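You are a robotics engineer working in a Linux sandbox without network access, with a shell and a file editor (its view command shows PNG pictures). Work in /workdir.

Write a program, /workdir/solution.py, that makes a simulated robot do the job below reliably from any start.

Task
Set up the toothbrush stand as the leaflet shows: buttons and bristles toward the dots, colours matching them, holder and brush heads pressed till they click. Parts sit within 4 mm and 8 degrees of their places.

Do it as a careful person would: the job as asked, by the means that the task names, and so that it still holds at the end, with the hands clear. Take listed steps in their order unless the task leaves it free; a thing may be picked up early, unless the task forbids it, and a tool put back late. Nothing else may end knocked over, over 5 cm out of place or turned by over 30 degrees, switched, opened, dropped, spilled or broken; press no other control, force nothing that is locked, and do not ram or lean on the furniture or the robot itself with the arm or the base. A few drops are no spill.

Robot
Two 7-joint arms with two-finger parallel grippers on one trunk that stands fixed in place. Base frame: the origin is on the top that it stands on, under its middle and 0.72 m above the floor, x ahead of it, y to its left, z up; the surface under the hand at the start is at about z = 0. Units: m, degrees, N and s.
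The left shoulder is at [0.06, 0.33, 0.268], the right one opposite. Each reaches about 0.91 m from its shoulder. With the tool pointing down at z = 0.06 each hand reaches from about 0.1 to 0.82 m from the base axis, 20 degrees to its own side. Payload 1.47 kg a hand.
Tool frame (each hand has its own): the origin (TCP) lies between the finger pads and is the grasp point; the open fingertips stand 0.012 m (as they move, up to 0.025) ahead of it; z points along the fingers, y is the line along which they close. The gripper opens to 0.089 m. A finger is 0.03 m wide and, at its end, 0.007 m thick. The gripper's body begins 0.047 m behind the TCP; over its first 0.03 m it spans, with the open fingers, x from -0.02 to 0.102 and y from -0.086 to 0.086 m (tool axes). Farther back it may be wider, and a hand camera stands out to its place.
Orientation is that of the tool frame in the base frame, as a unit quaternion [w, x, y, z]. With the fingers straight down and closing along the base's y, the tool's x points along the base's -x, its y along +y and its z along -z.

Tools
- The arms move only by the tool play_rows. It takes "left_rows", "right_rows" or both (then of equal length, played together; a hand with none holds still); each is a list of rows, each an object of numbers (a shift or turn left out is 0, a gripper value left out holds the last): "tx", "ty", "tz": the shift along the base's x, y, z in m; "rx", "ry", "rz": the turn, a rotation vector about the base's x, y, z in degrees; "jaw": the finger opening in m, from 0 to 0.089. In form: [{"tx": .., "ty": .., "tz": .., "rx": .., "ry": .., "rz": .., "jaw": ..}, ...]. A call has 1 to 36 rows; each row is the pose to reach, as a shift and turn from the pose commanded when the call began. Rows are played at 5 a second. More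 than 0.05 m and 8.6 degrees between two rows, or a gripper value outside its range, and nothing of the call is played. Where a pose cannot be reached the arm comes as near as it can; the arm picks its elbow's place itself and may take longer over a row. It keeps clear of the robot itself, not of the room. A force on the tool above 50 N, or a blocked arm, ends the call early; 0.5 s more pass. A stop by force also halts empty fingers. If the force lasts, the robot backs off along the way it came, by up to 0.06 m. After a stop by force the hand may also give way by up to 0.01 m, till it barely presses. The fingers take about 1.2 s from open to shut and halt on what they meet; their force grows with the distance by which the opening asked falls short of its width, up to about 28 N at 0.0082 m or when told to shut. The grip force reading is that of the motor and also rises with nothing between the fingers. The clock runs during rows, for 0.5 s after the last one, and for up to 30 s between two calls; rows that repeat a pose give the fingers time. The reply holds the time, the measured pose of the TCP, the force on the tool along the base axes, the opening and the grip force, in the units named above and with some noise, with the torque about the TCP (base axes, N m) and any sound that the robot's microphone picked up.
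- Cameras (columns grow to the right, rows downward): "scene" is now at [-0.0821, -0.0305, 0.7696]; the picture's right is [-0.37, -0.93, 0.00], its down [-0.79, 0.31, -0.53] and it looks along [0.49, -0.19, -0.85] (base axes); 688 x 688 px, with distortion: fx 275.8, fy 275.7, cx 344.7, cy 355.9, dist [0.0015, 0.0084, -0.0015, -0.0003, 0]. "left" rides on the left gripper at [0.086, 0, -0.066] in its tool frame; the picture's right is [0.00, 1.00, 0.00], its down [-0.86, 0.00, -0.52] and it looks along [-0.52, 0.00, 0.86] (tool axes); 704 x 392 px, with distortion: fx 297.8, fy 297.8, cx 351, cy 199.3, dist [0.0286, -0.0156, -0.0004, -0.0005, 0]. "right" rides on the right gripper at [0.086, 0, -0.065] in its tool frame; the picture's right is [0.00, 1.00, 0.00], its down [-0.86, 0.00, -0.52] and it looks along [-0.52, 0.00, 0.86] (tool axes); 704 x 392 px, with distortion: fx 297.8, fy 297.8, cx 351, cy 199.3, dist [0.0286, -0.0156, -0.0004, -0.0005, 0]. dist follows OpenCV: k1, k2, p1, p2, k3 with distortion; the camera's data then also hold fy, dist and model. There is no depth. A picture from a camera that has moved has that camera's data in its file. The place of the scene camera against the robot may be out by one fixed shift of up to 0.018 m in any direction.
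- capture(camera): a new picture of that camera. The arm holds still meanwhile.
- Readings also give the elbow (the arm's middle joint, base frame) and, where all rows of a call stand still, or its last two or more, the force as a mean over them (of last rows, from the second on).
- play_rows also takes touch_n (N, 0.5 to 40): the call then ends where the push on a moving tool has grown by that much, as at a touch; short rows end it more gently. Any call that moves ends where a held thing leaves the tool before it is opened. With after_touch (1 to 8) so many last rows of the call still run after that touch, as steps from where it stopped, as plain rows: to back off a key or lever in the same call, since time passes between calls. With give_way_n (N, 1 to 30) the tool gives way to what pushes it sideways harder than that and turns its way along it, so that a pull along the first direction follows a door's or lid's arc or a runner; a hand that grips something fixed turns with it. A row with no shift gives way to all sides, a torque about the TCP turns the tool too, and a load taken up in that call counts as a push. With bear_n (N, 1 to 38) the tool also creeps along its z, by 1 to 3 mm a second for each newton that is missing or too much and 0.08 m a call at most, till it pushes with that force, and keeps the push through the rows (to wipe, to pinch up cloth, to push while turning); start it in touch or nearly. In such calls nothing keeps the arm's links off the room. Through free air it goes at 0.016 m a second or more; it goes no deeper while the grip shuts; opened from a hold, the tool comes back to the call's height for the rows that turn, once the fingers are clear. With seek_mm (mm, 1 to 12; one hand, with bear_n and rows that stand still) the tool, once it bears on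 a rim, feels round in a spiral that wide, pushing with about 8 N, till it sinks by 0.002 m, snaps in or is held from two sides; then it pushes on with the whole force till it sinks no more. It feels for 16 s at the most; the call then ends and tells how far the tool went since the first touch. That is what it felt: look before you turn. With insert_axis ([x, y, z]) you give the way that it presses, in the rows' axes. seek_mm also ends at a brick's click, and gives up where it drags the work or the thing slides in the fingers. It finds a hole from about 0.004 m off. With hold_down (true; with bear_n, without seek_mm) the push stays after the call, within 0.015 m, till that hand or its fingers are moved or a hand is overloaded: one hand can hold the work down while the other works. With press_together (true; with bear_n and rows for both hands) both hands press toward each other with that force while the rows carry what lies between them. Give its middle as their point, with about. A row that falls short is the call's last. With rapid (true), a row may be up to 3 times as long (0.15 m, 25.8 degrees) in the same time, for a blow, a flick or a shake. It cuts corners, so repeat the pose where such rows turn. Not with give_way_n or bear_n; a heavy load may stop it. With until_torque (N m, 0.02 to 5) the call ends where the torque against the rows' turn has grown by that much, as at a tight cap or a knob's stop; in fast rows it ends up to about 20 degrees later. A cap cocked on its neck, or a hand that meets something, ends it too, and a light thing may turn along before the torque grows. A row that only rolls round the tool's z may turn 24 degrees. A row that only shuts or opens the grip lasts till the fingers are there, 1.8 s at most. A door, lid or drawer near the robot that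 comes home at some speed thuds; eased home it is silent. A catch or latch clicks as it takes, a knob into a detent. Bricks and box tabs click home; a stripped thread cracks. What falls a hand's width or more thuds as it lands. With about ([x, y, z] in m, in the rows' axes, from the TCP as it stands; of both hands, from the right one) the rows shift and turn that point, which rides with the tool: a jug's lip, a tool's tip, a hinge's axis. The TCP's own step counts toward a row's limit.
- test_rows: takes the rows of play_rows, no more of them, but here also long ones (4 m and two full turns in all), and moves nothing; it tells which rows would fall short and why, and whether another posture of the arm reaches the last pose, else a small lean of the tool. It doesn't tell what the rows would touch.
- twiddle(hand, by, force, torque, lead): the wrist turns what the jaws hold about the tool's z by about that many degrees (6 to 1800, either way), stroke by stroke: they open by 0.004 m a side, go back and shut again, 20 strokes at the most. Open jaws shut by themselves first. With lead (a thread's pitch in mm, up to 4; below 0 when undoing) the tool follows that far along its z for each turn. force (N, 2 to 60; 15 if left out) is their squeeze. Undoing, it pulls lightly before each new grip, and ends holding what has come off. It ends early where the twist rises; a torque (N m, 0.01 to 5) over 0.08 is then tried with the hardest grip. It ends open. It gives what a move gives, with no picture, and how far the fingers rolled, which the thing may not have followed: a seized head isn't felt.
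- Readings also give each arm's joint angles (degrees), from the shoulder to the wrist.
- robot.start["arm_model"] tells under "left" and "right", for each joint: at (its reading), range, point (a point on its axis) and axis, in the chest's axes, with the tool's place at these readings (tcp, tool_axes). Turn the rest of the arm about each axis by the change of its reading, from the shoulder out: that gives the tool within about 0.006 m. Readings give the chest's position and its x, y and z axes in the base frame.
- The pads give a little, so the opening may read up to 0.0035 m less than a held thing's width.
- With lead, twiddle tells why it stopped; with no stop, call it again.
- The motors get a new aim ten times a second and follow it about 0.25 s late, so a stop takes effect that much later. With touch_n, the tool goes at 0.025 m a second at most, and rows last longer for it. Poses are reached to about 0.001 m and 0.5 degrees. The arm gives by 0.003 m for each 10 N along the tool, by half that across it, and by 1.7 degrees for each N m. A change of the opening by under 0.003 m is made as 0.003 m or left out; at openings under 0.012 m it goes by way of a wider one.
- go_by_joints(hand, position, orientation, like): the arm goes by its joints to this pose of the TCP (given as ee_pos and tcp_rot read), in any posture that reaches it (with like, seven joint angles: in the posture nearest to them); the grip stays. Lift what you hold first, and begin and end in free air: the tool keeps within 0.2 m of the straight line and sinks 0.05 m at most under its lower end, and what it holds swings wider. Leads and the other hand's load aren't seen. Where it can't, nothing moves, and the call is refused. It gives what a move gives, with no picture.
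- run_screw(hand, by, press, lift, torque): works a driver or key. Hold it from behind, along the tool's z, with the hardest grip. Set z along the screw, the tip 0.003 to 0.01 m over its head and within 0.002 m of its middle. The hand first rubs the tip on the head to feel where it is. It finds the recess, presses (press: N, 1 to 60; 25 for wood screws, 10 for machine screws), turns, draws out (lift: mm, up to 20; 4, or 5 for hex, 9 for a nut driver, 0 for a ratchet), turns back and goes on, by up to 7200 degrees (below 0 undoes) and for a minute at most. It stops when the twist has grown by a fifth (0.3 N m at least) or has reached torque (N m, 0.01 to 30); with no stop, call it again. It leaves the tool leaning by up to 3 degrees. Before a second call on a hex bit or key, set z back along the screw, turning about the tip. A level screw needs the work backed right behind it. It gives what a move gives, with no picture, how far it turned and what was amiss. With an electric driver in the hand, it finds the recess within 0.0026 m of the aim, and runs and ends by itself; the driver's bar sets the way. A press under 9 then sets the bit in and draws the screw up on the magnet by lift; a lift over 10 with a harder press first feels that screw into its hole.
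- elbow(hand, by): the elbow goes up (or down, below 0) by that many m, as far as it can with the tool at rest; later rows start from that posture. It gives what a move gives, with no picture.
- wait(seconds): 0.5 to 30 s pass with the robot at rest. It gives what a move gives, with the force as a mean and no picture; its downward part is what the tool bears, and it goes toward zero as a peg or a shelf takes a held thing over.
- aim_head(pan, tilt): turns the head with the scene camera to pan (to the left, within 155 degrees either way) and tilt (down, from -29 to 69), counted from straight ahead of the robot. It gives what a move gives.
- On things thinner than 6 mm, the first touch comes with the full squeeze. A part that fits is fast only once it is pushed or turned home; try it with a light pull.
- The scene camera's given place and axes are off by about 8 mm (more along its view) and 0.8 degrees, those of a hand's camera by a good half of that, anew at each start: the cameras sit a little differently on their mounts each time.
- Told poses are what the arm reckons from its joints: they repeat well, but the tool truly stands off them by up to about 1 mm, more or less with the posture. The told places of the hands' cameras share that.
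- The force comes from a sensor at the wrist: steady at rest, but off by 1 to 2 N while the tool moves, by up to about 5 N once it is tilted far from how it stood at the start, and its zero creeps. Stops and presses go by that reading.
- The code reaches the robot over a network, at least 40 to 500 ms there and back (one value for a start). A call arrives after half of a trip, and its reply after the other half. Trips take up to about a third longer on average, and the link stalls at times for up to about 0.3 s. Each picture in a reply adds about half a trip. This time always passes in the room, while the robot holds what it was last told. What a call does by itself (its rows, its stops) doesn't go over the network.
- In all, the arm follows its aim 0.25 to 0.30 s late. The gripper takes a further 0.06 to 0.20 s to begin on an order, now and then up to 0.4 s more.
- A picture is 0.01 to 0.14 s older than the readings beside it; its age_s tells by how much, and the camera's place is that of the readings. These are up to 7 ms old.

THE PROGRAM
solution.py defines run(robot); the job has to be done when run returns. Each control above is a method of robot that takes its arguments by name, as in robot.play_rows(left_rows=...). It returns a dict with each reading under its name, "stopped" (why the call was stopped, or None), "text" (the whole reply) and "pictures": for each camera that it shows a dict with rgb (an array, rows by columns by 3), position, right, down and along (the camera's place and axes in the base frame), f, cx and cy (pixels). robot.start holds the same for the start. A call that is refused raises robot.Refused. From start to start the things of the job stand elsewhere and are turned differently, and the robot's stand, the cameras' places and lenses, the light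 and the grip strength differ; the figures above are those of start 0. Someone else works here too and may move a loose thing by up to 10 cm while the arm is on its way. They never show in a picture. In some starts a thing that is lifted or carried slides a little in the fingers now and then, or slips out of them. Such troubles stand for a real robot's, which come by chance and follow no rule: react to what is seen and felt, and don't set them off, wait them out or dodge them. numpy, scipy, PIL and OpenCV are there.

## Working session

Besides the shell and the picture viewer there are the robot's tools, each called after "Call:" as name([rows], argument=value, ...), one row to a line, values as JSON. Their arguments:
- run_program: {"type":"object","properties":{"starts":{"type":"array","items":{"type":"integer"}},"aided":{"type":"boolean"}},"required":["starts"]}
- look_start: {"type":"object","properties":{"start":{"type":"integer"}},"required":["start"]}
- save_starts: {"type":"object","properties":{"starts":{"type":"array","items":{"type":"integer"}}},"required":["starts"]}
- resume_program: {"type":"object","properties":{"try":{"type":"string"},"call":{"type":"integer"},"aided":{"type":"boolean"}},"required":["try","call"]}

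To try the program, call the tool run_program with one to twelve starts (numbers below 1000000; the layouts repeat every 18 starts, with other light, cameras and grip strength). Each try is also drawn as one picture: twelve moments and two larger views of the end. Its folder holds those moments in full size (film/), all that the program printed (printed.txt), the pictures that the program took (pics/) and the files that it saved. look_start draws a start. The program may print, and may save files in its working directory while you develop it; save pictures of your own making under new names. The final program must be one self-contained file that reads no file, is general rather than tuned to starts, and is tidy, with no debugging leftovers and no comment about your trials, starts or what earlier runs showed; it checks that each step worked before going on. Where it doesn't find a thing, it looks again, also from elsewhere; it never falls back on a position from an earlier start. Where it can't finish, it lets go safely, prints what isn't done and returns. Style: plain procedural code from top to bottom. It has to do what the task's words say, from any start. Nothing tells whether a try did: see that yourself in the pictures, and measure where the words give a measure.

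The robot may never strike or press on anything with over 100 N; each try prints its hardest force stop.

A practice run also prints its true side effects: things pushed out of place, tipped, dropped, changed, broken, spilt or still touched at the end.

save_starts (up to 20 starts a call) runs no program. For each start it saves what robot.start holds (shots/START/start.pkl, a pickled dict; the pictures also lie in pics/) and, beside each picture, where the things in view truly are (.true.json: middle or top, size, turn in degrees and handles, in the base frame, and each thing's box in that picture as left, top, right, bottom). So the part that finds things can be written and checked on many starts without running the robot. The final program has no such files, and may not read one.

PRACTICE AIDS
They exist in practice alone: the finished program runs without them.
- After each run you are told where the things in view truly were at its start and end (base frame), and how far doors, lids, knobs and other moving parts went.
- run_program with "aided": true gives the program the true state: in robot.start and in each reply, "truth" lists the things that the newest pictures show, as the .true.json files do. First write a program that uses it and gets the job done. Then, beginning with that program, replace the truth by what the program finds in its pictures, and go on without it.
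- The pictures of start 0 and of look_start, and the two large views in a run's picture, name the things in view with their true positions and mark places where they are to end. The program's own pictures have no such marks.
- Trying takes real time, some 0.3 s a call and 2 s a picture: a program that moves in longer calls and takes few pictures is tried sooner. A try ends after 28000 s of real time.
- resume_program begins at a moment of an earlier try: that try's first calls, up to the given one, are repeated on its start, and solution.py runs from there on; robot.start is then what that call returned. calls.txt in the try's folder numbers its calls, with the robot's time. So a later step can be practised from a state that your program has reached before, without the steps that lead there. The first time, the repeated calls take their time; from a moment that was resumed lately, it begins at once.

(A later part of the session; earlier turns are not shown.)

```bash
cd /workdir; cat src/g_job.py; cat dev/wrap.py; cat dev/build.sh
```

```text
# ---------------------------------------------------------------- taking and setting down

ROUND_ABOUT = [mm(0, 0, 0), mm(4, 0, 0), mm(-4, 0, 0), mm(0, 4, 0), mm(0, -4, 0)]
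SEARCH_STEPS = [(0, 0), (0, 0), (1.3, 0), (-1.3, 0), (0, 1.3), (0, -1.3), (2.5, 0), (-2.5, 0)]


def gripping(hand):
    return state.held is not None and opening(hand) > state.squeeze + 0.002


def take(plan):
    """Picks a part up as planned, after a close look at it."""
    hand, part = plan.hand, plan.part
    state.failed += [plan.pick, plan.place]
    travel(hand, shifted(plan.pick, UP * standoff(part, plan.pick)), plan.width + PLAY)
    view, yaw_slack = look(hand), 0 if upright(part.pose) and LIKE_TURNS.get(part.kind) is ANY_YAW else 10
    if not (refit([view], part, (4, 4, 0.2, 0, 0, yaw_slack), FOUND, ROUND_ABOUT)
            or abs(part.pose[1][2, 2]) < 0.999 and refit([view], part, (4, 4, 1.5, 4, 4, 10), FOUND, ROUND_ABOUT)):
        if part.host is None:
            state.things.remove(part)
        raise Trouble("the %s is not where it was" % part.name)
    if part.kind == "head" and upright(part.pose) and face_head([view], part):
        raise Trouble("the head faces another way than it seemed")
    pick = chain(part.pose, plan.grasp)
    move(hand, shifted(pick, UP * standoff(part, pick)))
    if not move(hand, pick, 0.005, touch_n=5) and distance(reading(hand)[0], pick[0]) > 0.002:
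        raise Trouble("the fingers did not get down to the %s" % part.name)
    narrowest = min([width / 1000 for _, width, _ in GRASPS[part.kind]] + [plan.width - 0.003] * plan.rough)
    state.squeeze = max(narrowest - SQUEEZE, 0)
    set_jaw(hand, state.squeeze)
    if not (narrowest if plan.rough else plan.width) - 0.005 < opening(hand) < plan.width + 0.003:
        raise Trouble("the fingers missed the %s" % part.name)
    grip = chain(invert(reading(hand)), part.pose)
    state.held, state.grip = part, (grip[0] * [1, 0, 1], grip[1])
    if part.host:
        part.host = part.seat.part = None
    rise(hand, LIFT, 0.006)
    see_grip(look(hand))


def see_grip(view):
    """Measures how the held part sits between the fingers. It slides most readily along them."""
    part, axes = state.held, view.tool[1]
    if not gripping(view.hand):
        raise Trouble("the %s slipped out of the fingers" % part.name)
    part.pose = before = chain(view.tool, state.grip)
    best = max(fit([view], part, (0.3, 0.3, 0.3, 0.1, 0.15, 0.1), (3, 2, 2), axes), 0.33), part.pose
    for doubt, slack, across in ((0.08, (0.5, 0.4, 4, 0.1, 0.3, 0.1), [0]), (0.25, (3, 0.4, 4, 0.3, 5, 0.3), [-9, -3, 3, 9])):
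        for slide in [mm(x, 0, z) for x in across for z in range(-18, 25, 6) if best[0] < 0.95 - doubt]:
            part.pose = shifted(before, axes @ slide)
            best = max(best, (fit([view], part, slack, (8, 4, 2, 2), axes) - doubt, part.pose), key=lambda trial: trial[0])
    part.pose = best[1]
    state.grip = chain(invert(view.tool), part.pose)


def release(hand):
    part = state.held
    set_jaw(hand, opening(hand) + PLAY)
    state.held = None
    rise(hand, standoff(part, reading(hand)))


def line_up(hand, goal):
    """Comes down to a pose, and makes up for the arm's own error by its reading."""
    miss, aim = np.zeros(3), goal
    for _ in range(3):
        aim = shifted(aim, miss * 0.8)
        play(hand, line(state.aim[hand], shifted(aim, UP * 0.008), 0.004))
        arrived = move(hand, aim, 0.003, touch_n=4)
        miss = (goal[0] - reading(hand)[0]) * [1, 1, 0]
        if not arrived or np.linalg.norm(miss) < 0.00045:
            return


def lower(hand, home, force):
    """Lowers the hand till it is held up with this force; gives how far above home it ends."""
    for _ in range(2):
        before = reading(hand)[0][2]
        goal = np.r_[state.aim[hand][0][:2], home[0][2] - 0.003 - 0.0004 * force], state.aim[hand][1]
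        move(hand, goal, 0.0015, touch_n=force)
        if reading(hand)[0][2] < home[0][2] + 0.001 or reading(hand)[0][2] > before - 0.001:
            break
    return reading(hand)[0][2] - home[0][2]


def set_down(hand, goal):
    """Stands or lays the held part on the table."""
    travel(hand, shifted(chain(goal, invert(state.grip)), UP * LIFT))
    see_grip(look(hand))
    home = chain(goal, invert(state.grip))
    move(hand, shifted(home, UP * 0.015), 0.005, touch_n=4)
    lower(hand, shifted(home, -UP * 0.02), 3)
    state.held.pose = goal
    release(hand)


def put_aside(hand):
    """Sets the held part on any free spot that suits the way it is held."""
    part, points = state.held, obstacles(state.held)
    part.pose = chain(reading(hand), state.grip)
    for rest in stable_poses(part):
        goals = [(cost + pose_cost(hand, points, chain(goal, invert(state.grip)), opening(hand)), goal)
                 for goal, cost in parking(part, rest, hand)]
        for cost, goal in sorted(goals, key=lambda entry: entry[0])[:12]:
            place_at = chain(goal, invert(state.grip))
            if cost < np.inf and free_way(hand, shifted(place_at, UP * LIFT), None, [place_at]):
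                return set_down(hand, goal)
    raise Trouble("there is no room for the %s" % part.name)


def see_seat(view, seat):
    """Brings the poses of the base and of the handle under a seat up to date."""
    base = named("base")[0]
    place(base, levelled(base.pose))
    if not refit([view], base, (1.5, 1.5, 0.5, 0.1, 0.1, 0.3), 0.3, ROUND_ABOUT[:1]):
        raise Trouble("the base is not where it was")
    for handle in named("handle"):
        if seat.host.part in [handle] + riders(handle):
            refit([view], handle, (0.5, 0.5, 0.1, 0.15, 0.15, 0), 0.2)


def insert(plan, seat):
    """Sets the held part into its seat, presses it home if it is to click, and lets go."""
    hand, part = plan.hand, plan.part
    yaw = heading((seat_pose(seat)[1].T @ plan.goal[1])[:, 0])
    if LIKE_TURNS.get(part.kind) is ANY_YAW:
        yaw = heading((seat_pose(seat)[1].T @ plan.place[1] @ state.grip[1])[:, 0])

    def seated():
        return chain(seat_pose(seat), (np.zeros(3), turn("z", yaw)))

    def home(lift=0.0):
        return shifted(chain(seated(), invert(state.grip)), UP * lift)

    travel(hand, home(seat.depth + LIFT + 0.006))
    for across in SEARCH_STEPS:
        move(hand, home(seat.depth + HOVER), 0.005, touch_n=4)
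        view = look(hand)
        see_grip(view)
        see_seat(view, seat)
        if seat.latch and distance(home()[0], chain(seated(), plan.grasp)[0]) > 0.008:
            raise Trouble("the %s has slid too far in the fingers to be pressed" % part.name)
        line_up(hand, shifted(home(seat.depth + 0.002), home()[1] @ mm(*across, 0) * [1, 1, 0]))
        left = lower(hand, home(), 5)
        if seat.latch + 0.004 < left < seat.depth - 0.004:
            left = lower(hand, home(), 9)
        if left < seat.latch + 0.004:
            break
    else:
        raise Trouble("the %s doesn't go into its seat" % part.name)
    state.heard = ""
    for force in (22, 30, 38) if seat.latch else ():
        if "snap" not in state.heard:
            lower(hand, home(), force)
    if seat.latch and "snap" not in state.heard:
        raise Trouble("the %s doesn't click" % part.name)
    part.pose = seated()
    release(hand)
    if not refit([look(hand)], part, (0.5, 0.5, 1, 0.3, 0.3, 0), 0.25) and not seat.latch:
        state.things.remove(part)
        raise Trouble("the %s did not stay in its seat" % part.name)
    seat.part, seat.seen, part.seat, part.host = part, True, seat, seat.host.part
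    del state.failed[-2:]


def let_go():
    """Frees the working hand; gives the place where something may have been left."""
    hand = state.hand
    if gripping(hand):
        rise(hand, 0.04)
        try:
            put_aside(hand)
            return reading(hand)[0]
        except Trouble as trouble:
            print(trouble)
    if gripping(hand):
        lower(hand, (reading(hand)[0] * [1, 1, 0], LEVEL), 3)
    if state.held:
        state.things.remove(state.held)
    state.held = None
    set_jaw(hand, opening(hand) + PLAY)
    rise(hand, 0.06)
    return reading(hand)[0]


# ---------------------------------------------------------------- the job

def relay(plan):
    take(plan)
    set_down(plan.hand, plan.goal)
    del state.failed[-2:]
    look_again(plan.goal[0])


def make_room(steps):
    """Moves the parts that the growing stand would shut in to free spots while that can be done."""
    moved = []
    for _ in range(5):
        try:
            plan = clearing_plan([part for part in hemmed_in(steps) if part not in moved])
            if plan is None:
                return
            relay(plan)
            moved.append(plan.part)
        except Trouble as trouble:
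            print(trouble)
            look_again(let_go())


def fill(seat):
    """Gets a part into a seat, by way of a free spot where it has fallen over or is hard to take."""
    moves = 0
    for _ in range(9):
        try:
            if not loose(seat.name):
                look_again(table_middle())
            if not loose(seat.name):
                return
            plan = direct_plan(seat, 7 if moves == 0 else np.inf)
            if plan:
                take(plan)
                return insert(plan, seat)
            moves += 1
            plan = helping_plan(seat, moves > 1)
            if plan:
                relay(plan)
            elif moves > 1:
                return
        except Trouble as trouble:
            print(trouble)
            look_again(let_go())


def leaflet_steps():
    """The seats to be filled, step by step: each has its mouth on its host, its depth and its latch's travel (mm)."""
    def seat(name, host, mouth, depth, latch=0):
        return Record(name=name, host=host, mouth=mm(*mouth), depth=depth / 1000, latch=latch / 1000,
                      part=None, seen=False)

    base = Record(part=named("base")[0])
    holder = seat("holder", base, (50, 31, 26), 14, 7.5)
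    handles = [seat("handle", base, (x, -28, 26), 18) for x in DOTS.values()]
    heads = [seat("head", handle, (0, 0, 140), 17, 7) for handle in handles]
    return [[holder],
            [seat("timer", holder, (28, 0, 36), 28), seat("tube", holder, (-22, 0, 36), 22)],
            [seat("tumbler", base, (-78, 31, 26), 10)],
            handles,
            [seat(colour + " ring", handle, (0, 0, 140), 25) for colour, handle in zip(DOTS, handles)],
            heads,
            [seat(colour + " cover", head, (0, -3.5, 68), 24) for colour, head in zip(DOTS, heads)]]


def inspect(seats):
    """Looks round the stand. A part that doesn't show in its seat, and turns up elsewhere, has to be fitted again."""
    centre = named("base")[0].pose[0]
    views = views_round(centre + UP * 0.06)
    follow_base(views)
    for seat in [seat for seat in seats if seat.part]:
        near = plain_views(views, seat.part, 0.3)
        seat.seen = not near or any(refit([view], seat.part, (0.3, 0.3, 0.3, 0.1, 0.1, 0), 0.25) for view in near)
    doubtful = [seat for seat in seats if seat.part and not seat.seen]
    state.things = [thing for thing in state.things if all(thing is not seat.part for seat in doubtful)]
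    account_for_things(views, centre)
    for seat in doubtful:
        if seat.name in missing():
            state.things.append(seat.part)
        else:
            seat.part = None


def build(steps):
    """Works on the first unfinished step till there is none, or till one has failed three times."""
    tries = [0] * len(steps)
    while True:
        number = next((k for k, step in enumerate(steps) if any(seat.part is None for seat in step)), None)
        if number is None or tries[number] == 3:
            return
        tries[number] += 1
        make_room(steps)
        for seat in steps[number]:
            if seat.part is None:
                fill(seat)
        inspect(sum(steps, []))


def retire():
    """Leaves the hands empty and clear of the stand."""
    try:
        if state.held:
            let_go()
        park(state.hand)
    except Trouble as trouble:
        print(trouble)
        rise(state.hand, 0.08)


def begin(robot):
    state.robot, state.reply, state.heard = robot, robot.start, ""
    state.aim = {hand: reading(hand) for hand in HANDS}
    state.mount = {hand: CAMERA for hand in HANDS}
    state.tables = {hand: [] for hand in HANDS}
    state.white = {hand: np.full(3, 200, np.float32) for hand in HANDS}
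    state.main = state.hand = "left" if robot.start["head pan, tilt"][0] > 0 else "right"
    state.held = state.grip = state.wall = None
    state.failed = []
    state.bare = np.zeros(TABLE_GRID.shape[:2], bool)
    state.things = [new_thing("post", STANDING)]
    state.things += [new_thing("pedestal", (SHOULDER[hand] * [1, 1, 0], LEVEL)) for hand in HANDS]


def run(robot):
    begin(robot)
    steps = []
    try:
        survey()
        steps = leaflet_steps()
        build(steps)
    except (Trouble, robot.Refused) as trouble:
        print(trouble)
    retire()
    undone = [seat.name for step in steps for seat in step if not (seat.part and seat.seen)] if steps else ["everything"]
    print("Not done: " + ", ".join(undone) if undone else "The toothbrush stand is set up.")

# ======== development logging (never part of the final file) ========
import pickle as _pk, time as _tm, traceback as _tb, copy as _cp, os as _os
np.set_printoptions(precision=1,suppress=True,linewidth=200)
_LOG=open('log.txt','w'); _D=Record(calls=0,n=0,quiet=0,t=0)
def log(*a): print(f"[{_D.calls} {_D.t:.0f}s]",*a,file=_LOG,flush=True)
def _ps(p):
    z=p[1][:,2]; return f"{p[0]*1000} y{heading(p[1][:,0]):.1f} t{np.degrees(np.arccos(min(1,abs(z[2])))):.1f}"
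def _delta(a,b,axes): return f"d{(b[0]-a[0])@axes*1000} r{Rotation.from_matrix(b[1]@a[1].T).as_rotvec(degrees=True)@axes}"
class _Robot:
    def __init__(s,r): s._r=r; s.start=r.start; s.Refused=r.Refused
    def __getattr__(s,name):
        def call(**k):
            _D.calls+=1
            try: r=getattr(s._r,name)(**k)
            except s.Refused as e: log('REFUSED',name,e); raise
            _D.t=r.get('time_s',_D.t)
            if name=='test_rows':
                if 'fall short' in r['text']: log('  test',r['text'][r['text'].find('('):][:150])
            elif name=='capture': _D.truth=r.get('truth')
            else:
                h='left' if 'left_rows' in k or k.get('hand')=='left' else 'right'; rows=k.get(h+'_rows',[{}])
                extra={q:v for q,v in r.items() if not q.startswith(('hardest press','stops so far','left_','right_','chest','head pan','left joints','right joints','stopped in')) and q not in('stopped','text','time_s','pictures','truth')}
                log(f"  {h[0]} n{len(rows)}",'JOINTS' if name=='go_by_joints' else {q:v for q,v in k.items() if 'rows' not in q} or '',np.array(r[h+'_ee_pos'])*1000,'F',r[h+'_ft_force'],f"jaw {r[h+'_opening']*1000:.1f}/{r[h+'_finger_force']}",np.round(r[h+'_joint angles']).astype(int) if 'touch_n' not in k and (len(rows)>3 or name!='play_rows') else '',(r['stopped'] or '').replace('the commanded pose now lies on the row\'s line, as far along as the tool got','').replace('the force on the tool changed by as much as was asked','touch'),extra or '')
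            return r
        return call
def _snap():
    return dict(things=[dict(t.__dict__,shape=None,seat=None,host=state.things.index(t.host) if t.host in state.things else None) for t in state.things],mount=dict(state.mount),white=dict(state.white),main=state.main,bare=np.packbits(state.bare),wall=state.wall,grip=state.grip,held=None if state.held is None else state.things.index(state.held))
_look=look
def look(hand):
    v=_look(hand); v.id=_D.calls
    with open('views.pkl','ab') as f: _pk.dump((dict(v.__dict__,rgb=None,free=None),_snap(),_D.truth),f)
    log('  look',hand); return v
_fit=fit
def fit(views,thing,slack,reaches=(6,3,2),axes=None):
    a=thing.pose; s=_fit(views,thing,slack,reaches,axes)
    if views and not _D.quiet: log(f"    fit {thing.name} s{s:.2f}",_delta(a,thing.pose,views[0].tool[1]),'at',_ps(thing.pose))
    return s
def _wrap(name,before=None,after=None,quiet=0):
    if name not in globals(): return
    f=globals()[name]
    def g(*a,**k):
        if before: before(*a,**k)
        _D.quiet+=quiet; t=_tm.process_time()
        try: r=f(*a,**k)
        except Trouble as e:
            if not getattr(e,'said',0): e.said=1; log('TROUBLE in',name,':',e)
            raise
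        finally: _D.quiet-=quiet
        _D.cpu=_tm.process_time()-t
        if after: after(r,*a,**k)
        return r
    globals()[name]=g
_wrap("find_base",quiet=1); _wrap("find_leaflet",quiet=1)
_search=search
def search(*a):
    _D.quiet+=1; r=list(_search(*a)); _D.quiet-=1; return r
_wrap('propped',quiet=1)
_wrap('survey',after=lambda r:[log('  have',t.name,_ps(t.pose)) for t in state.things[3:]]+[log('mount',*[state.mount[h][0]*1000 for h in HANDS])])
def _pol(h,p):
    o=p[0]-SHOULDER[h]; a,_,u=turn('z',90-heading(p[1][:,1]))@p[1][:,2]
    return np.array([np.hypot(*o[:2])*100,heading(o),p[0][2]*100,to_polar(h,p)[2],heading((-u,a))]).round().astype(int)
_wrap('first_that_works',after=lambda r,plans,*a:log('PLAN',plans and plans[0].part.name,len(plans),r and f"{r.hand} w{r.width*1000:.0f} cost{r.cost:.1f} {'rough ' if r.rough else ''}pick{_pol(r.hand,r.pick)} place{_pol(r.hand,r.place)}"))
_wrap('hemmed_in',after=lambda r,s:r and log('HEMMED',[t.name for t in r],round(_D.cpu))); _wrap('travel'); _wrap('take',before=lambda p,*a:log('TAKE',p.part.name,_ps(p.part.pose))); _wrap('insert',before=lambda p,*a:log('INSERT',p.part.name),after=lambda r,p,*a:log('SET',p.part.name,_ps(chain(invert(named('base')[0].pose),p.part.pose))))
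_wrap('line_up',before=lambda h,g,*a:log('  goal',g[0]*1000),after=lambda r,h,g,*a:log('  lined',_delta(g,reading(h),g[1])))
_wrap('lower',after=lambda r,h,g,f:log(f'  LOWER {f}N left {r*1000:.1f} side',(reading(h)[0]-g[0])[:2]*1000,state.heard))
_wrap('see_grip',quiet=1,before=lambda v:setattr(_D,'g',state.grip),after=lambda r,v:log('  GRIP',state.held.name,_delta(_D.g,state.grip,LEVEL),f's{_fit([v],state.held,(0,)*6,(2,)):.2f}'))
_wrap('inspect',before=lambda s:log('INSPECT'),after=lambda r,s:log('INSPECTED unseen',[x.name for x in s if x.part and not x.seen],'missing',missing()))
_wrap('find_wall',after=lambda r,v:log('WALL',round(heading(r[0])),[round((r[1]-r[0]@SHOULDER[h])*1000) for h in HANDS]))
_wrap('let_go',before=lambda:log('RECOVER')); _wrap('set_down',before=lambda h,g:log('SETDOWN',state.held.name,_ps(g))); _wrap('relay_plan',before=lambda p,*a:log('RELAY?',p[0].name,*[_ps(x.pose) for x in p]),after=lambda r,*a:log('  cpu',round(_D.cpu))); _wrap('look_again',after=lambda r,p:log('LOOKED missing',missing()))
_wrap('get_clear',after=lambda r,h:r and log('GOTCLEAR')); _wrap('face_head',quiet=1,after=lambda r,v,h:r and log('FACED head',len(v),_ps(h.pose)))
_wrap('review',quiet=1,after=lambda r,v:log('  review: missing',missing()))
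_wrap('find_things',before=lambda *a:setattr(_D,'n',len(state.things)),after=lambda r,*a:(len(state.things)>_D.n or missing()) and log('  FOUND',*[f"{t.name} s{t.support:.2f} m{t.match:.2f} {_ps(t.pose)} up{t.pose[1][2,2]:.2f};" for t in state.things[_D.n:][:4]],'missing',missing(),f'cpu{_D.cpu:.0f}'))
_run=run
def run(robot):
    try: _run(_Robot(robot))
    except Exception: log(_tb.format_exc()); print(_tb.format_exc()[-300:])
    log('END')
#!/bin/bash
# build.sh dev  -> solution.py with logging ; build.sh final -> clean solution.py
cd /workdir; cat src/*.py > solution.py
[ "$1" = dev ] && cat dev/wrap.py >> solution.py
[ -n "$2" ] && cat $2 >> solution.py
python -c "import ast;ast.parse(open('solution.py').read())" && wc -l solution.py
```

```bash
cd /workdir; cat src/e_find.py; cat dev/off.py; cat tmp/sw.py; cat dev/sum.sh
```

```text
# ---------------------------------------------------------------- finding the things

FOUND = 0.45            # the share of its outline that a thing has to show
SURE = 0.58             # the share at which there is no need to look any further for it
WANTED = {"rack": 1, "holder": 1, "tumbler": 1, "tube": 1, "timer": 1, "handle": 4, "head": 4,
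          **{colour + kind: 1 for colour in DOTS for kind in (" cover", " ring")}}
TABLE_DEPTH = 0.83
TABLE_GRID = level_grid((0.3, 0), 0.9, 0.015, 0)
MAIN_STATIONS = [(0.40, 25, -25, 0.34, -15), (0.50, 0, -25, 0.34, -15), (0.40, -35, -25, 0.34, -15),
                 (0.38, -65, -60, 0.34, -15), (0.38, -60, -150, 0.34, -15), (0.45, -25, -180, 0.34, -15),
                 (0.55, 5, -180, 0.34, -10), (0.45, 30, -200, 0.34, -10)]
OTHER_STATIONS = [(0.42, -65, -100, 0.36, -10), (0.45, -70, -30, 0.36, -10), (0.36, -60, -25, 0.36, 0)]
SPARE_STATIONS = [(0.35, 75, -30, 0.34, -10), (0.62, 45, -30, 0.32, -10), (0.64, 20, -90, 0.36, -10),
                  (0.62, -15, -90, 0.40, -15), (0.55, -40, -270, 0.38, -15), (0.33, 20, -180, 0.30, -10),
                  (0.22, -80, -60, 0.34, -10)]


def view_pose(point, yaw, tilt, gap):
    """The tool's pose from which its camera has a point in clear view below the fingers."""
    axes = tool(yaw, tilt)
    return point - axes @ (gap * turn("y", -10) @ CAMERA[1][:, 2] + CAMERA[0]), axes


def views_from(hand, poses, most=99):
    """Pictures from those of the poses that the hand can get to."""
    views = []
    for pose in poses:
        try:
            if len(views) < most:
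                use(hand)
                travel(hand, pose, WIDE)
                views.append(look(hand))
        except Trouble:
            continue
    return views


def views_round(point, most=3):
    """Pictures of a place from several sides, taken with the hand that is better placed for it."""
    views = []
    for hand in sorted(HANDS, key=lambda hand: abs(distance(point, SHOULDER[hand]) - 0.45) - 0.25 * (hand == state.main)):
        bearing = heading(point - SHOULDER[hand])
        poses = [view_pose(point, bearing + SIDE[hand] * twist, -15, 0.35) for twist in (290, 200, 110, 30, 155, 245)]
        if len(views) < 2:
            views += views_from(hand, [drawn_in(hand, pose) for pose in poses], most - len(views))
    return views


def table_views(hand, stations, higher=0):
    return views_from(hand, [shifted(station(hand, *key), UP * higher) for key in stations])


def table_middle():
    return np.array([0.3, 0.2 * SIDE[state.main], 0])


def find_base(views):
    """Finds the base, as it shows to cameras whose true seats are not known yet."""
    trials = []
    for pose, _ in likely_spots(views, new_thing("base", STANDING), STANDING, table_middle(), 0.75, 3):
        for yaw in (0, 180):
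            base = new_thing("base", (pose[0], turn("z", yaw) @ pose[1]))
            for view in best_views(views, base, 2):
                trials.append((fit([view], base, (20, 20, 10, 1, 1, 10), (16, 10, 6, 3, 2)), base.pose))
    support, pose = max(trials, key=lambda trial: trial[0], default=(0, None))
    if support > 0.7:
        state.things.append(new_thing("base", levelled(pose)))
        calibrate(views, named("base"), (14, 10, 6, 3, 2))


def find_leaflet(views):
    """The leaflet stands on a patch of its size where no view shows the table, with table beside it."""
    patch = Record(shape=[solid("no table", (0, 210, 96, 0), (2, 210, 96, 0))])
    flanks = np.array([[mm(-240, -50, 0), mm(240, -50, 0)]])
    trials = []
    for pose, _ in likely_spots(views, patch, STANDING, table_middle(), 0.75, 5):
        for yaw in (0, 180):
            leaflet = new_thing("leaflet", (pose[0], turn("z", yaw) @ pose[1]))
            support = fit(best_views(views, leaflet, 8), leaflet, (20, 20, 0, 0, 0, 10), (16, 10, 6, 3))
            if support > 0.35 and colour_map(views, "table", put(leaflet.pose, flanks)).max() > 0.15:
                trials.append((support, leaflet))
    if trials:
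        state.things.append(max(trials, key=lambda trial: trial[0])[1])


def find_wall(views):
    """The wall runs behind the leaflet, a table's depth from the front edge: gives its normal and its offset."""
    table = (colour_map(views, "table", TABLE_GRID) > 0.5).astype(np.uint8)
    spots = TABLE_GRID[cv2.morphologyEx(table, cv2.MORPH_OPEN, np.ones((5, 5), np.uint8)) > 0]
    position, axes = named("leaflet")[0].pose
    normals = [axes @ turn("z", yaw)[:, 1] for yaw in range(-25, 26)]
    normal = max(normals, key=lambda normal: np.sum(spots @ normal < (spots @ normal).min() + 0.04))
    offset = (spots @ normal).min() + TABLE_DEPTH
    return normal, float(np.clip(offset, position @ normal + 0.1, position @ normal + 0.4))


def missing():
    return [name for name, count in WANTED.items() if len(named(name)) < count]


def places_for(name, centre, radius, fallen):
    """The ways in which a thing may rest, each with the middle and the radius of where it may."""
    carriers = named("rack") * (name.split()[-1] in ("ring", "head"))
    if fallen:
        carriers = named("rack") + named("base") + named("holder")
    floors = [(0, centre, radius)]
    floors += [(put(thing.pose, thing.shape[0].points)[:, 2].max(), thing.pose[0], 0.13) for thing in carriers]
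    rests = [STANDING] + fallen_poses(name) * fallen
    return [(shifted(rest, UP * z), middle_at, within) for rest in rests for z, middle_at, within in floors]


def find_things(views, centre, radius, fallen, least):
    """Adds those of the missing things that the views show to the known ones, the surest first."""
    def sureness(thing):
        return -thing.support ** 2 * thing.match

    for name in missing():
        leaning = [(rest, centre, radius) for rest in leaning_poses(name)]
        for places in [places_for(name, centre, radius, fallen)] + [leaning] * fallen:
            if name not in missing():
                break
            painted, count = [without_known(view) for view in views], WANTED[name] - len(named(name)) + 3
            found = [thing for where in places for thing in search(views, painted, name, *where, count)]
            found += [propped(views, thing) for thing in sorted(found, key=sureness)[:5 * count * fallen] if thing.support < 0.8]
            for thing in sorted(found, key=sureness):
                if name in missing() and thing.support > least and thing.match > 0.15 and not overlaps(thing):
                    state.things.append(thing)


def face_head(views, head):
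    """Turns a standing head about its axis till its bristles show where they are; gives whether it had to."""
    before, trials = head.pose, []
    for yaw in range(0, 360, 30):
        head.pose = chain(before, (np.zeros(3), turn("z", yaw)))
        trials.append((fit(views, head, (2, 2, 0.2, 0, 0, 20), (5, 3, 2, 2), LEVEL), head.pose))
    support, pose = max(trials, key=lambda trial: trial[0])
    turned = support > trials[0][0] + 0.05 and angle_between(pose[1], before[1]) > 12
    head.pose = pose if turned else before
    return turned


def face_heads(views):
    """On their rack the heads stand in a row along one side, with the bristles toward its middle."""
    for head in [head for head in loose("head") if upright(head.pose)]:
        for rack in named("rack"):
            x, y, z = put(invert(rack.pose), head.pose[0])
            if abs(x) < 0.095 and abs(abs(y) - 0.03) < 0.004 and abs(z - 0.008) < 0.003:
                head.pose = head.pose[0], rack.pose[1] @ turn("z", 0 if y > 0 else 180)
                break
        else:
            face_head(plain_views(views, head, 0.7), head)


def face_covers(views):
    """A standing cover has its open end up if its top shows dark."""
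    for cover in [cover for colour in DOTS for cover in loose(colour + " cover") if abs(cover.pose[1][2, 2]) > 0.97]:
        top = middle(cover) + np.array([mm(x, y, 12.7) for x in (-2, 2) for y in (-2, 2)])
        lights = [np.mean((sample(view.rgb, project(view, top)[None])[0] / state.white[view.hand]).max(1))
                  for view in plain_views(views, cover, 0.9)]
        if lights and (np.median(lights) < 0.33) == upright(cover.pose):
            cover.pose = chain(cover.pose, (mm(0, 0, 25.4), UPSIDE_DOWN[0]))


def face_handles(views):
    """Turns round each loose handle whose dark button panel shows on its back rather than on its front."""
    for handle in loose("handle"):
        votes = 0
        for view, side in [(view, side) for view in views for side in (1, -1)]:
            eye = camera_pose(view)[0]
            points = put(handle.pose, np.array([mm(x, 12.1 * side, z) for z in (58, 64, 80, 92) for x in (-3, 3)]))
            facing = side * handle.pose[1][:, 1] @ (eye - points[2]) / distance(eye, points[2])
            if facing > 0.15 and in_sight(view, handle, points).all():
                light = sample(view.rgb, project(view, points)[None])[0].sum(1) + 1.0
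                votes += side * facing * np.clip(np.log(light[:6].mean() / light[6:].mean() / 0.68), -0.3, 0.3)
        if votes < 0:
            handle.pose = chain(handle.pose, (np.zeros(3), turn("z", 180)))


def plain_views(views, thing, share):
    """The best of the views that have this share of a thing in plain sight."""
    points = put(thing.pose, corners(thing))
    return [view for view in best_views(views, thing, 6) if in_sight(view, thing, points).mean() > share][:3]


def review(views):
    """Forgets the loose things that the views don't show where they were."""
    for thing in [thing for name in WANTED for thing in loose(name)]:
        near = plain_views(views, thing, 0.7)
        if len(near) > 1 and not refit(near, thing, (2, 2, 0, 0, 0, 1), 0.3):
            state.things.remove(thing)


def follow_base(views):
    """Brings the base's pose up to date, with all that is on it, also where it has been moved."""
    base = named("base")[0]
    near = best_views(views, base, 3)
    if not near or refit(near, base, (2, 2, 0, 0, 0, 1), FOUND):
        return
    views, before, trials = views + views_round(base.pose[0]), base.pose, []
    for spot, _ in list(likely_spots(views, base, STANDING, before[0], 0.25, 4)):
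        for yaw in (0, 180):
            place(base, (spot[0], turn("z", yaw) @ spot[1]))
            trials.append((fit(best_views(views, base, 3), base, (20, 20, 0, 0, 0, 10), (16, 10, 6, 3, 2)), base.pose))
    support, pose = max(trials, key=lambda trial: trial[0])
    place(base, pose if support > FOUND else before)


def account_for_things(views, point):
    """Checks the things against views of a place, and looks over the table for as long as any is missing."""
    review(views)
    find_things(views, point, 0.3, True, SURE)
    for hand, stations in ((state.main, MAIN_STATIONS), (other_hand(state.main), OTHER_STATIONS), (state.main, SPARE_STATIONS)):
        if missing():
            views = views + table_views(hand, stations)
            review(views)
            find_things(views, table_middle(), 0.75, True, SURE if stations is MAIN_STATIONS else FOUND)
    face_heads(views)
    face_covers(views)
    face_handles(views)
    state.bare |= colour_map(views, "table", TABLE_GRID) > 0.7


def look_again(point):
    views = views_round(point * [1, 1, 0])
    follow_base(views)
    account_for_things(views, point)


def survey():
    """Looks over the table with both hands and finds everything on it."""
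    views = []
    for higher in (0, 0.08):
        if not named("leaflet"):
            views += table_views(state.main, MAIN_STATIONS, higher)
        if not named("base"):
            find_base(views)
        if named("base") and not named("leaflet"):
            find_leaflet(views)
    if not named("leaflet"):
        raise Trouble("the base and its leaflet are not to be seen")
    state.wall = find_wall(views)
    views += table_views(other_hand(state.main), OTHER_STATIONS) + views_round(named("base")[0].pose[0], 4)
    calibrate(views, named("base"), (14, 10, 6, 3, 2))
    find_things(views, table_middle(), 0.75, False, FOUND)
    calibrate(views, [thing for thing in state.things if thing.kind in ("base", "rack", "holder", "handle")], (3, 2))
    account_for_things(views, table_middle())
"""offline helpers: load src modules in one namespace, build views from recorded runs"""
import sys,glob,pickle,os
os.environ['OMP_NUM_THREADS']='1'
sys.path.insert(0,'/workdir/dev')
from data import shots,alltruth,RUNS
import numpy as np
for f in sorted(glob.glob('/workdir/src/*.py')): exec(compile(open(f).read(),f,'exec'))
if 'state' not in globals(): state=Record()

state.failed=[]
def reset():
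    state.things=[]
    state.mount={h:CAMERA for h in('left','right')}; state.tables={h:[] for h in('left','right')}; state.white={h:np.full(3,200,np.float32) for h in('left','right')}
def oldviews(run):
    reset(); S=shots(run); V=[]
    for s in S:
        if s['cam']=='scene': continue
        v=new_view(s['cam'],s['pic'],s['r'][s['cam']+'_ee_pos'],s['r'][s['cam']+'_opening']); v.tag=s['tag']; V.append(v)
    return V,alltruth(S)
def draw(view,items,scale=3,crop=True,pad=25,reach=2):
    im=cv2.resize(view.rgb[:,:,::-1],None,fx=scale,fy=scale,interpolation=cv2.INTER_CUBIC); allp=[]
    for thing in items:
        for piece,rim,spots,normals in outlines(view,thing,in_the_way(view,thing)):
            m,wt=find_edges(view,piece,spots,normals,reach); allp.append(spots)
            for s,n,d,k in zip(spots,normals,m,wt):
                cv2.circle(im,tuple(np.round((s+.5)*scale-.5).astype(int)),1,(0,255,0) if k>.5 and abs(d)<1 else (0,0,255),-1)
    if crop and allp:
        a=np.vstack(allp); lo=np.maximum(a.min(0)-pad,0)*scale; hi=(a.max(0)+pad)*scale
        im=im[int(lo[1]):int(hi[1]),int(lo[0]):int(hi[0])]
    return np.ascontiguousarray(im[::-1,::-1])
def pack(ims,out,width=1600):
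    rows=[];cur=[];w=0
    for i in ims:
        i=i[:,:width]
        if w+i.shape[1]>width and cur: rows.append(cur);cur=[];w=0
        cur.append(i);w+=i.shape[1]+2
    rows.append(cur); H=sum(max(i.shape[0] for i in r)+2 for r in rows); M=np.zeros((H,width,3),np.uint8); y=0
    for r in rows:
        x=0
        for i in r: M[y:y+i.shape[0],x:x+i.shape[1]]=i; x+=i.shape[1]+2
        y+=max(i.shape[0] for i in r)+2
    cv2.imwrite(out,M)
def tpose(t): return np.r_[t['centre'][:2],0.],turn('z',t['yaw'])
np.set_printoptions(precision=4,suppress=True,linewidth=200)
def fitparams(make,p0,obs,free=None,reaches=(5,3,2,2,1.5),sig=3.0):
    """make(params)-> list of (shape,pose) per obs group"""
    keys=[k for k in p0 if free is None or k in free]; p=dict(p0)
    for reach in reaches:
        J=[];M=[];Wt=[]
        base=make(p); pert=[make({**p,k:p[k]+0.1}) for k in keys]
        for g,views in enumerate(obs):
            shape,pose=base[g]; th=Record(shape=shape,pose=pose)
            for v in views:
                for piece,rim,spots,normals in outlines(v,th,in_the_way(v,th)):
                    m,wt=find_edges(v,piece,spots,normals,reach); i=[q is piece for q in shape].index(True)
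                    sup=lambda sh,po:(project(v,put(po,sh[i].points))@normals.T).max(0)
                    s0=sup(shape,pose)
                    J.append(np.array([(sup(*q[g])-s0)/0.1 for q in pert]).T);M.append(m);Wt.append(wt)
        J,M,Wt=np.vstack(J),np.concatenate(M),np.concatenate(Wt)
        st=robust_step(J,M,Wt,np.full(len(keys),sig),np.array([p0[k]-p[k] for k in keys]),reach/2.5)
        for k,s in zip(keys,st): p[k]+=s
    print({k:round(float(p[k]),2) for k in keys},'support',round(float(np.mean(Wt*(abs(M-J@st)<1))),2),'med',round(float(np.median(abs(M-J@st)[Wt>.5])),2))
    return p
def P(p,k=''): return np.array([p[k+'x']/1000,p[k+'y']/1000,p.get(k+'z',0)/1000]),turn('z',p.get(k+'yaw',0))
def TH(shape,pose): return Record(shape=shape,pose=pose)
def ray(v,px):
    d=np.array([(px[0]-v.cx)/v.fx,(px[1]-v.cy)/v.fy,1]); c=camera_pose(v); return c[0],c[1]@d/np.linalg.norm(d)
def triang(rays):
    A=sum(np.eye(3)-np.outer(d,d) for o,d in rays); b=sum((np.eye(3)-np.outer(d,d))@o for o,d in rays); return np.linalg.solve(A,b)
def hulls(v,things,scale=1):
    im=cv2.resize(v.rgb[:,:,::-1],None,fx=scale,fy=scale)
    for t in things:
        for pc in solids(t.shape):
            P3=put(t.pose,pc.points); loc=put(invert(camera_pose(v)),P3)
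            if (loc[:,2]>.02).all(): cv2.polylines(im,[cv2.convexHull((project(v,P3)*scale).astype(np.int32))],True,(0,255,0),1)
            else:
                for q in project(v,P3[loc[:,2]>.02])*scale: cv2.circle(im,(int(q[0]),int(q[1])),1,(0,0,255),-1)
    return np.ascontiguousarray(im[::-1,::-1])

def load(run):
    """views of a logged run; each has .snap (state before it was used) and .truth"""
    d=f'/workdir/runs/{run}'; V=[]; f=open(d+'/views.pkl','rb')
    fs=sorted(glob.glob(d+'/pics/*.png'),key=lambda x:int(os.path.basename(x).split('_')[0])); fs=[x for x in fs if not os.path.basename(x).startswith('000_')]
    while True:
        try: v,s,t=pickle.load(f)
        except EOFError: break
        v=Record(**v); v.snap=s; v.truth=t; V.append(v)
    assert len(fs)>=len(V),(len(fs),len(V))
    reset(); state.mount=dict(V[-1].snap['mount']); state.white=dict(V[-1].snap['white']); state.main=V[-1].snap['main']
    for v,x in zip(V,fs):
        assert x.endswith(v.hand+'.png'); v.file=x; v.rgb=cv2.imread(x)[:,:,::-1].copy(); mask_fingers(v)
    return V
def restore(s):
    state.things=[Record(**dict(t,shape=SHAPES[t['name']])) for t in s['things']]
    for t in state.things: t.host=None if getattr(t,'host',None) is None else state.things[t.host]; t.tried=[]
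    state.mount=dict(s['mount']); state.white=dict(s['white']); state.main=s['main']; state.grip=s['grip']; state.wall=s.get('wall')
    state.held=None if s['held'] is None else state.things[s['held']]
def truths(V):
    T=[]
    for v in V:
        t=v.truth or []
        for x in (t['things'] if isinstance(t,dict) else t):
            if not any(y['name']==x['name'] and np.linalg.norm(np.subtract(y['centre'],x['centre']))<0.005 for y in T): T.append(x)
    return T
def ps(p): return f"{np.round(p[0]*1000,1)} y{heading(p[1][:,0]):.1f} t{np.degrees(np.arccos(min(1,abs(p[1][2,2])))):.1f}"
def stub(V):
    """planner without a robot"""
    g=globals(); g['reachable']=lambda *a:True; g['use']=lambda h:None
    state.aim={h:station(h,.35,0,180,.4) for h in HANDS}; g['reading']=lambda h:station(h,.2,5,320,.45); state.wall=find_wall(V[:8])
    state.reply={h+'_opening':.05 for h in HANDS}; state.reply.update({h+'_joint angles':[0]*7 for h in HANDS})
    state.bare=np.zeros(TABLE_GRID.shape[:2],bool); state.bare|=colour_map(V[:15],'table',TABLE_GRID)>.7
def seats_of():
    """the leaflet's seats with the parts that stand in them"""
    S=[s for step in leaflet_steps() for s in step]
    for s in S:
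        if s.host.part:
            for t in named(s.name):
                if t.host is s.host.part and distance(t.pose[0],seat_pose(s)[0])<.01: s.part=t
    return S
def pol(h,p):
    o=p[0]-SHOULDER[h]; a,_,u=turn('z',90-heading(p[1][:,1]))@p[1][:,2]
    return np.array([np.hypot(*o[:2])*100,heading(o),p[0][2]*100,to_polar(h,p)[2],heading((-u,a))]).round().astype(int)
def pl(r): return r and f"{r.hand} cost{r.cost:.1f} w{r.width*1000:.0f} {'rough' if r.rough else ''} pick{pol(r.hand,r.pick)} place{pol(r.hand,r.place)} goal {ps(r.goal)}"
def why(part):
    print(part.name,ps(part.pose),'in leaflet frame',(put(invert(named('leaflet')[0].pose),part.pose[0])*1000).round())
    for g in grasps_on(part):
        pose=grasp_pose(part,g,UP); pick=chain(part.pose,pose); bulk=hand_bulk(g.width+PLAY); worst=(1,'',0)
        for t in state.things:
            if t is part or distance(t.pose[0],pick[0])>.45: continue
            P=put(t.pose,SURFACES[t.name]); P=P[P[:,2]>lowest(pick,bulk[0][1])-.0005]
            for lift in np.arange(0,.26,.025): worst=min(worst,(round(clearance(P,shifted(pick,UP*lift),bulk),4),t.name,round(lift,3)))
        print(f"  w{g.width*1000:.0f} yaw{heading(pick[1][:,1])-90:.0f} tilt{pol('left',pick)[4]} self{clearance(SURFACES[part.name], pose, hand_bulk(g.width + 0.004))*1000:.1f}",[round(float(strain(h,pick)),1) for h in HANDS],*worst)
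def at_call(V,k):
    """state just after the looks before call k"""
    i=[v.id>k for v in V].index(True); restore(V[i].snap); w=state.wall
    stub(V); state.wall=w or state.wall
    state.bare=np.unpackbits(V[i].snap['bare'])[:TABLE_GRID[...,0].size].reshape(TABLE_GRID.shape[:2])>0
    state.aim[state.main]=V[i-1].tool if V[i-1].hand==state.main else state.aim[state.main]
    globals()['reading']=lambda h:station(h,.2,5,320,.45) if h!=state.main else station(h,.5,45,180,.42)
def who(hand,pose,bulk,skip=None):
    r=[(round(clearance(put(t.pose,SURFACES[t.name]),pose,bulk)*1000),t.name) for t in state.things if t is not skip]
    r+=[(round(clearance(put(reading(other_hand(hand)),SURFACES['hand']),pose,bulk)*1000),'hand'),(round(arm_room(hand,pose)*1000),'arm')]
    return min(r)
import re,glob,numpy as np
R=[]
for f in sorted(glob.glob('runs/0[12][7890]_*/log.txt')):
    if f[5:8] not in('017','018','019','020'): continue
    for l in open(f):
        m=re.match(r'\[(\d+) \d+s\]\s+([lr]) n(\d+) (JOINTS)?.*?\[\s*(-?[\d.]+)\s+(-?[\d.]+)\s+(-?[\d.]+)\s*\] F.*?jaw \S+ \[([-\d\s]+)\]',l)
        if m: R.append((f[5:-8],int(m[1]),m[2],bool(m[4]),[float(m[k]) for k in (5,6,7)],[int(x) for x in m[8].split()]))
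J=np.array([r[5] for r in R]); G=np.array([r[3] for r in R])
if __name__=='__main__':
  print(len(R))
  for lo,hi in ((0,60),(60,90),(90,120),(120,140),(140,150),(150,155),(155,160),(160,164),(164,168),(168,172),(172,200)):
    s=(J[:,3]>=lo)&(J[:,3]<hi)&~G; a=abs(J[s,2]); sw=np.degrees(np.arcsin(abs(np.sin(np.radians(J[s,2]))*1)))
    if s.any(): print(lo,hi,s.sum(),'j3 pct50/90/99/max',np.percentile(a,[50,90,99,100]).round(),'j2 min',J[s,1].min())
#!/bin/bash
# sum.sh RUN [from] [to] [pattern] [width]: main events
awk -F'[][ ]' "\$2>=${2:-0} && \$2<=${3:-99999}" /workdir/runs/$1/log.txt | grep -E "${4:-PLAN [a-z]|TROUBLE|RECOVER|HEMMED|SETDOWN|LOOKED|INSPECTED|REFUSED|Traceback|Error}" | grep -vE "INSPECTED unseen \[\] missing \[\]" | sed "s/{'stopped in row[^}]*}//; s/stopped in row \([0-9]*\) (\w* hand)/stop\1/; s/  */ /g; s/\[ /[/g; s/{'touch_n': /t{/; s/; the commanded pose is now the measured one//" | cut -c1-${5:-150}
```

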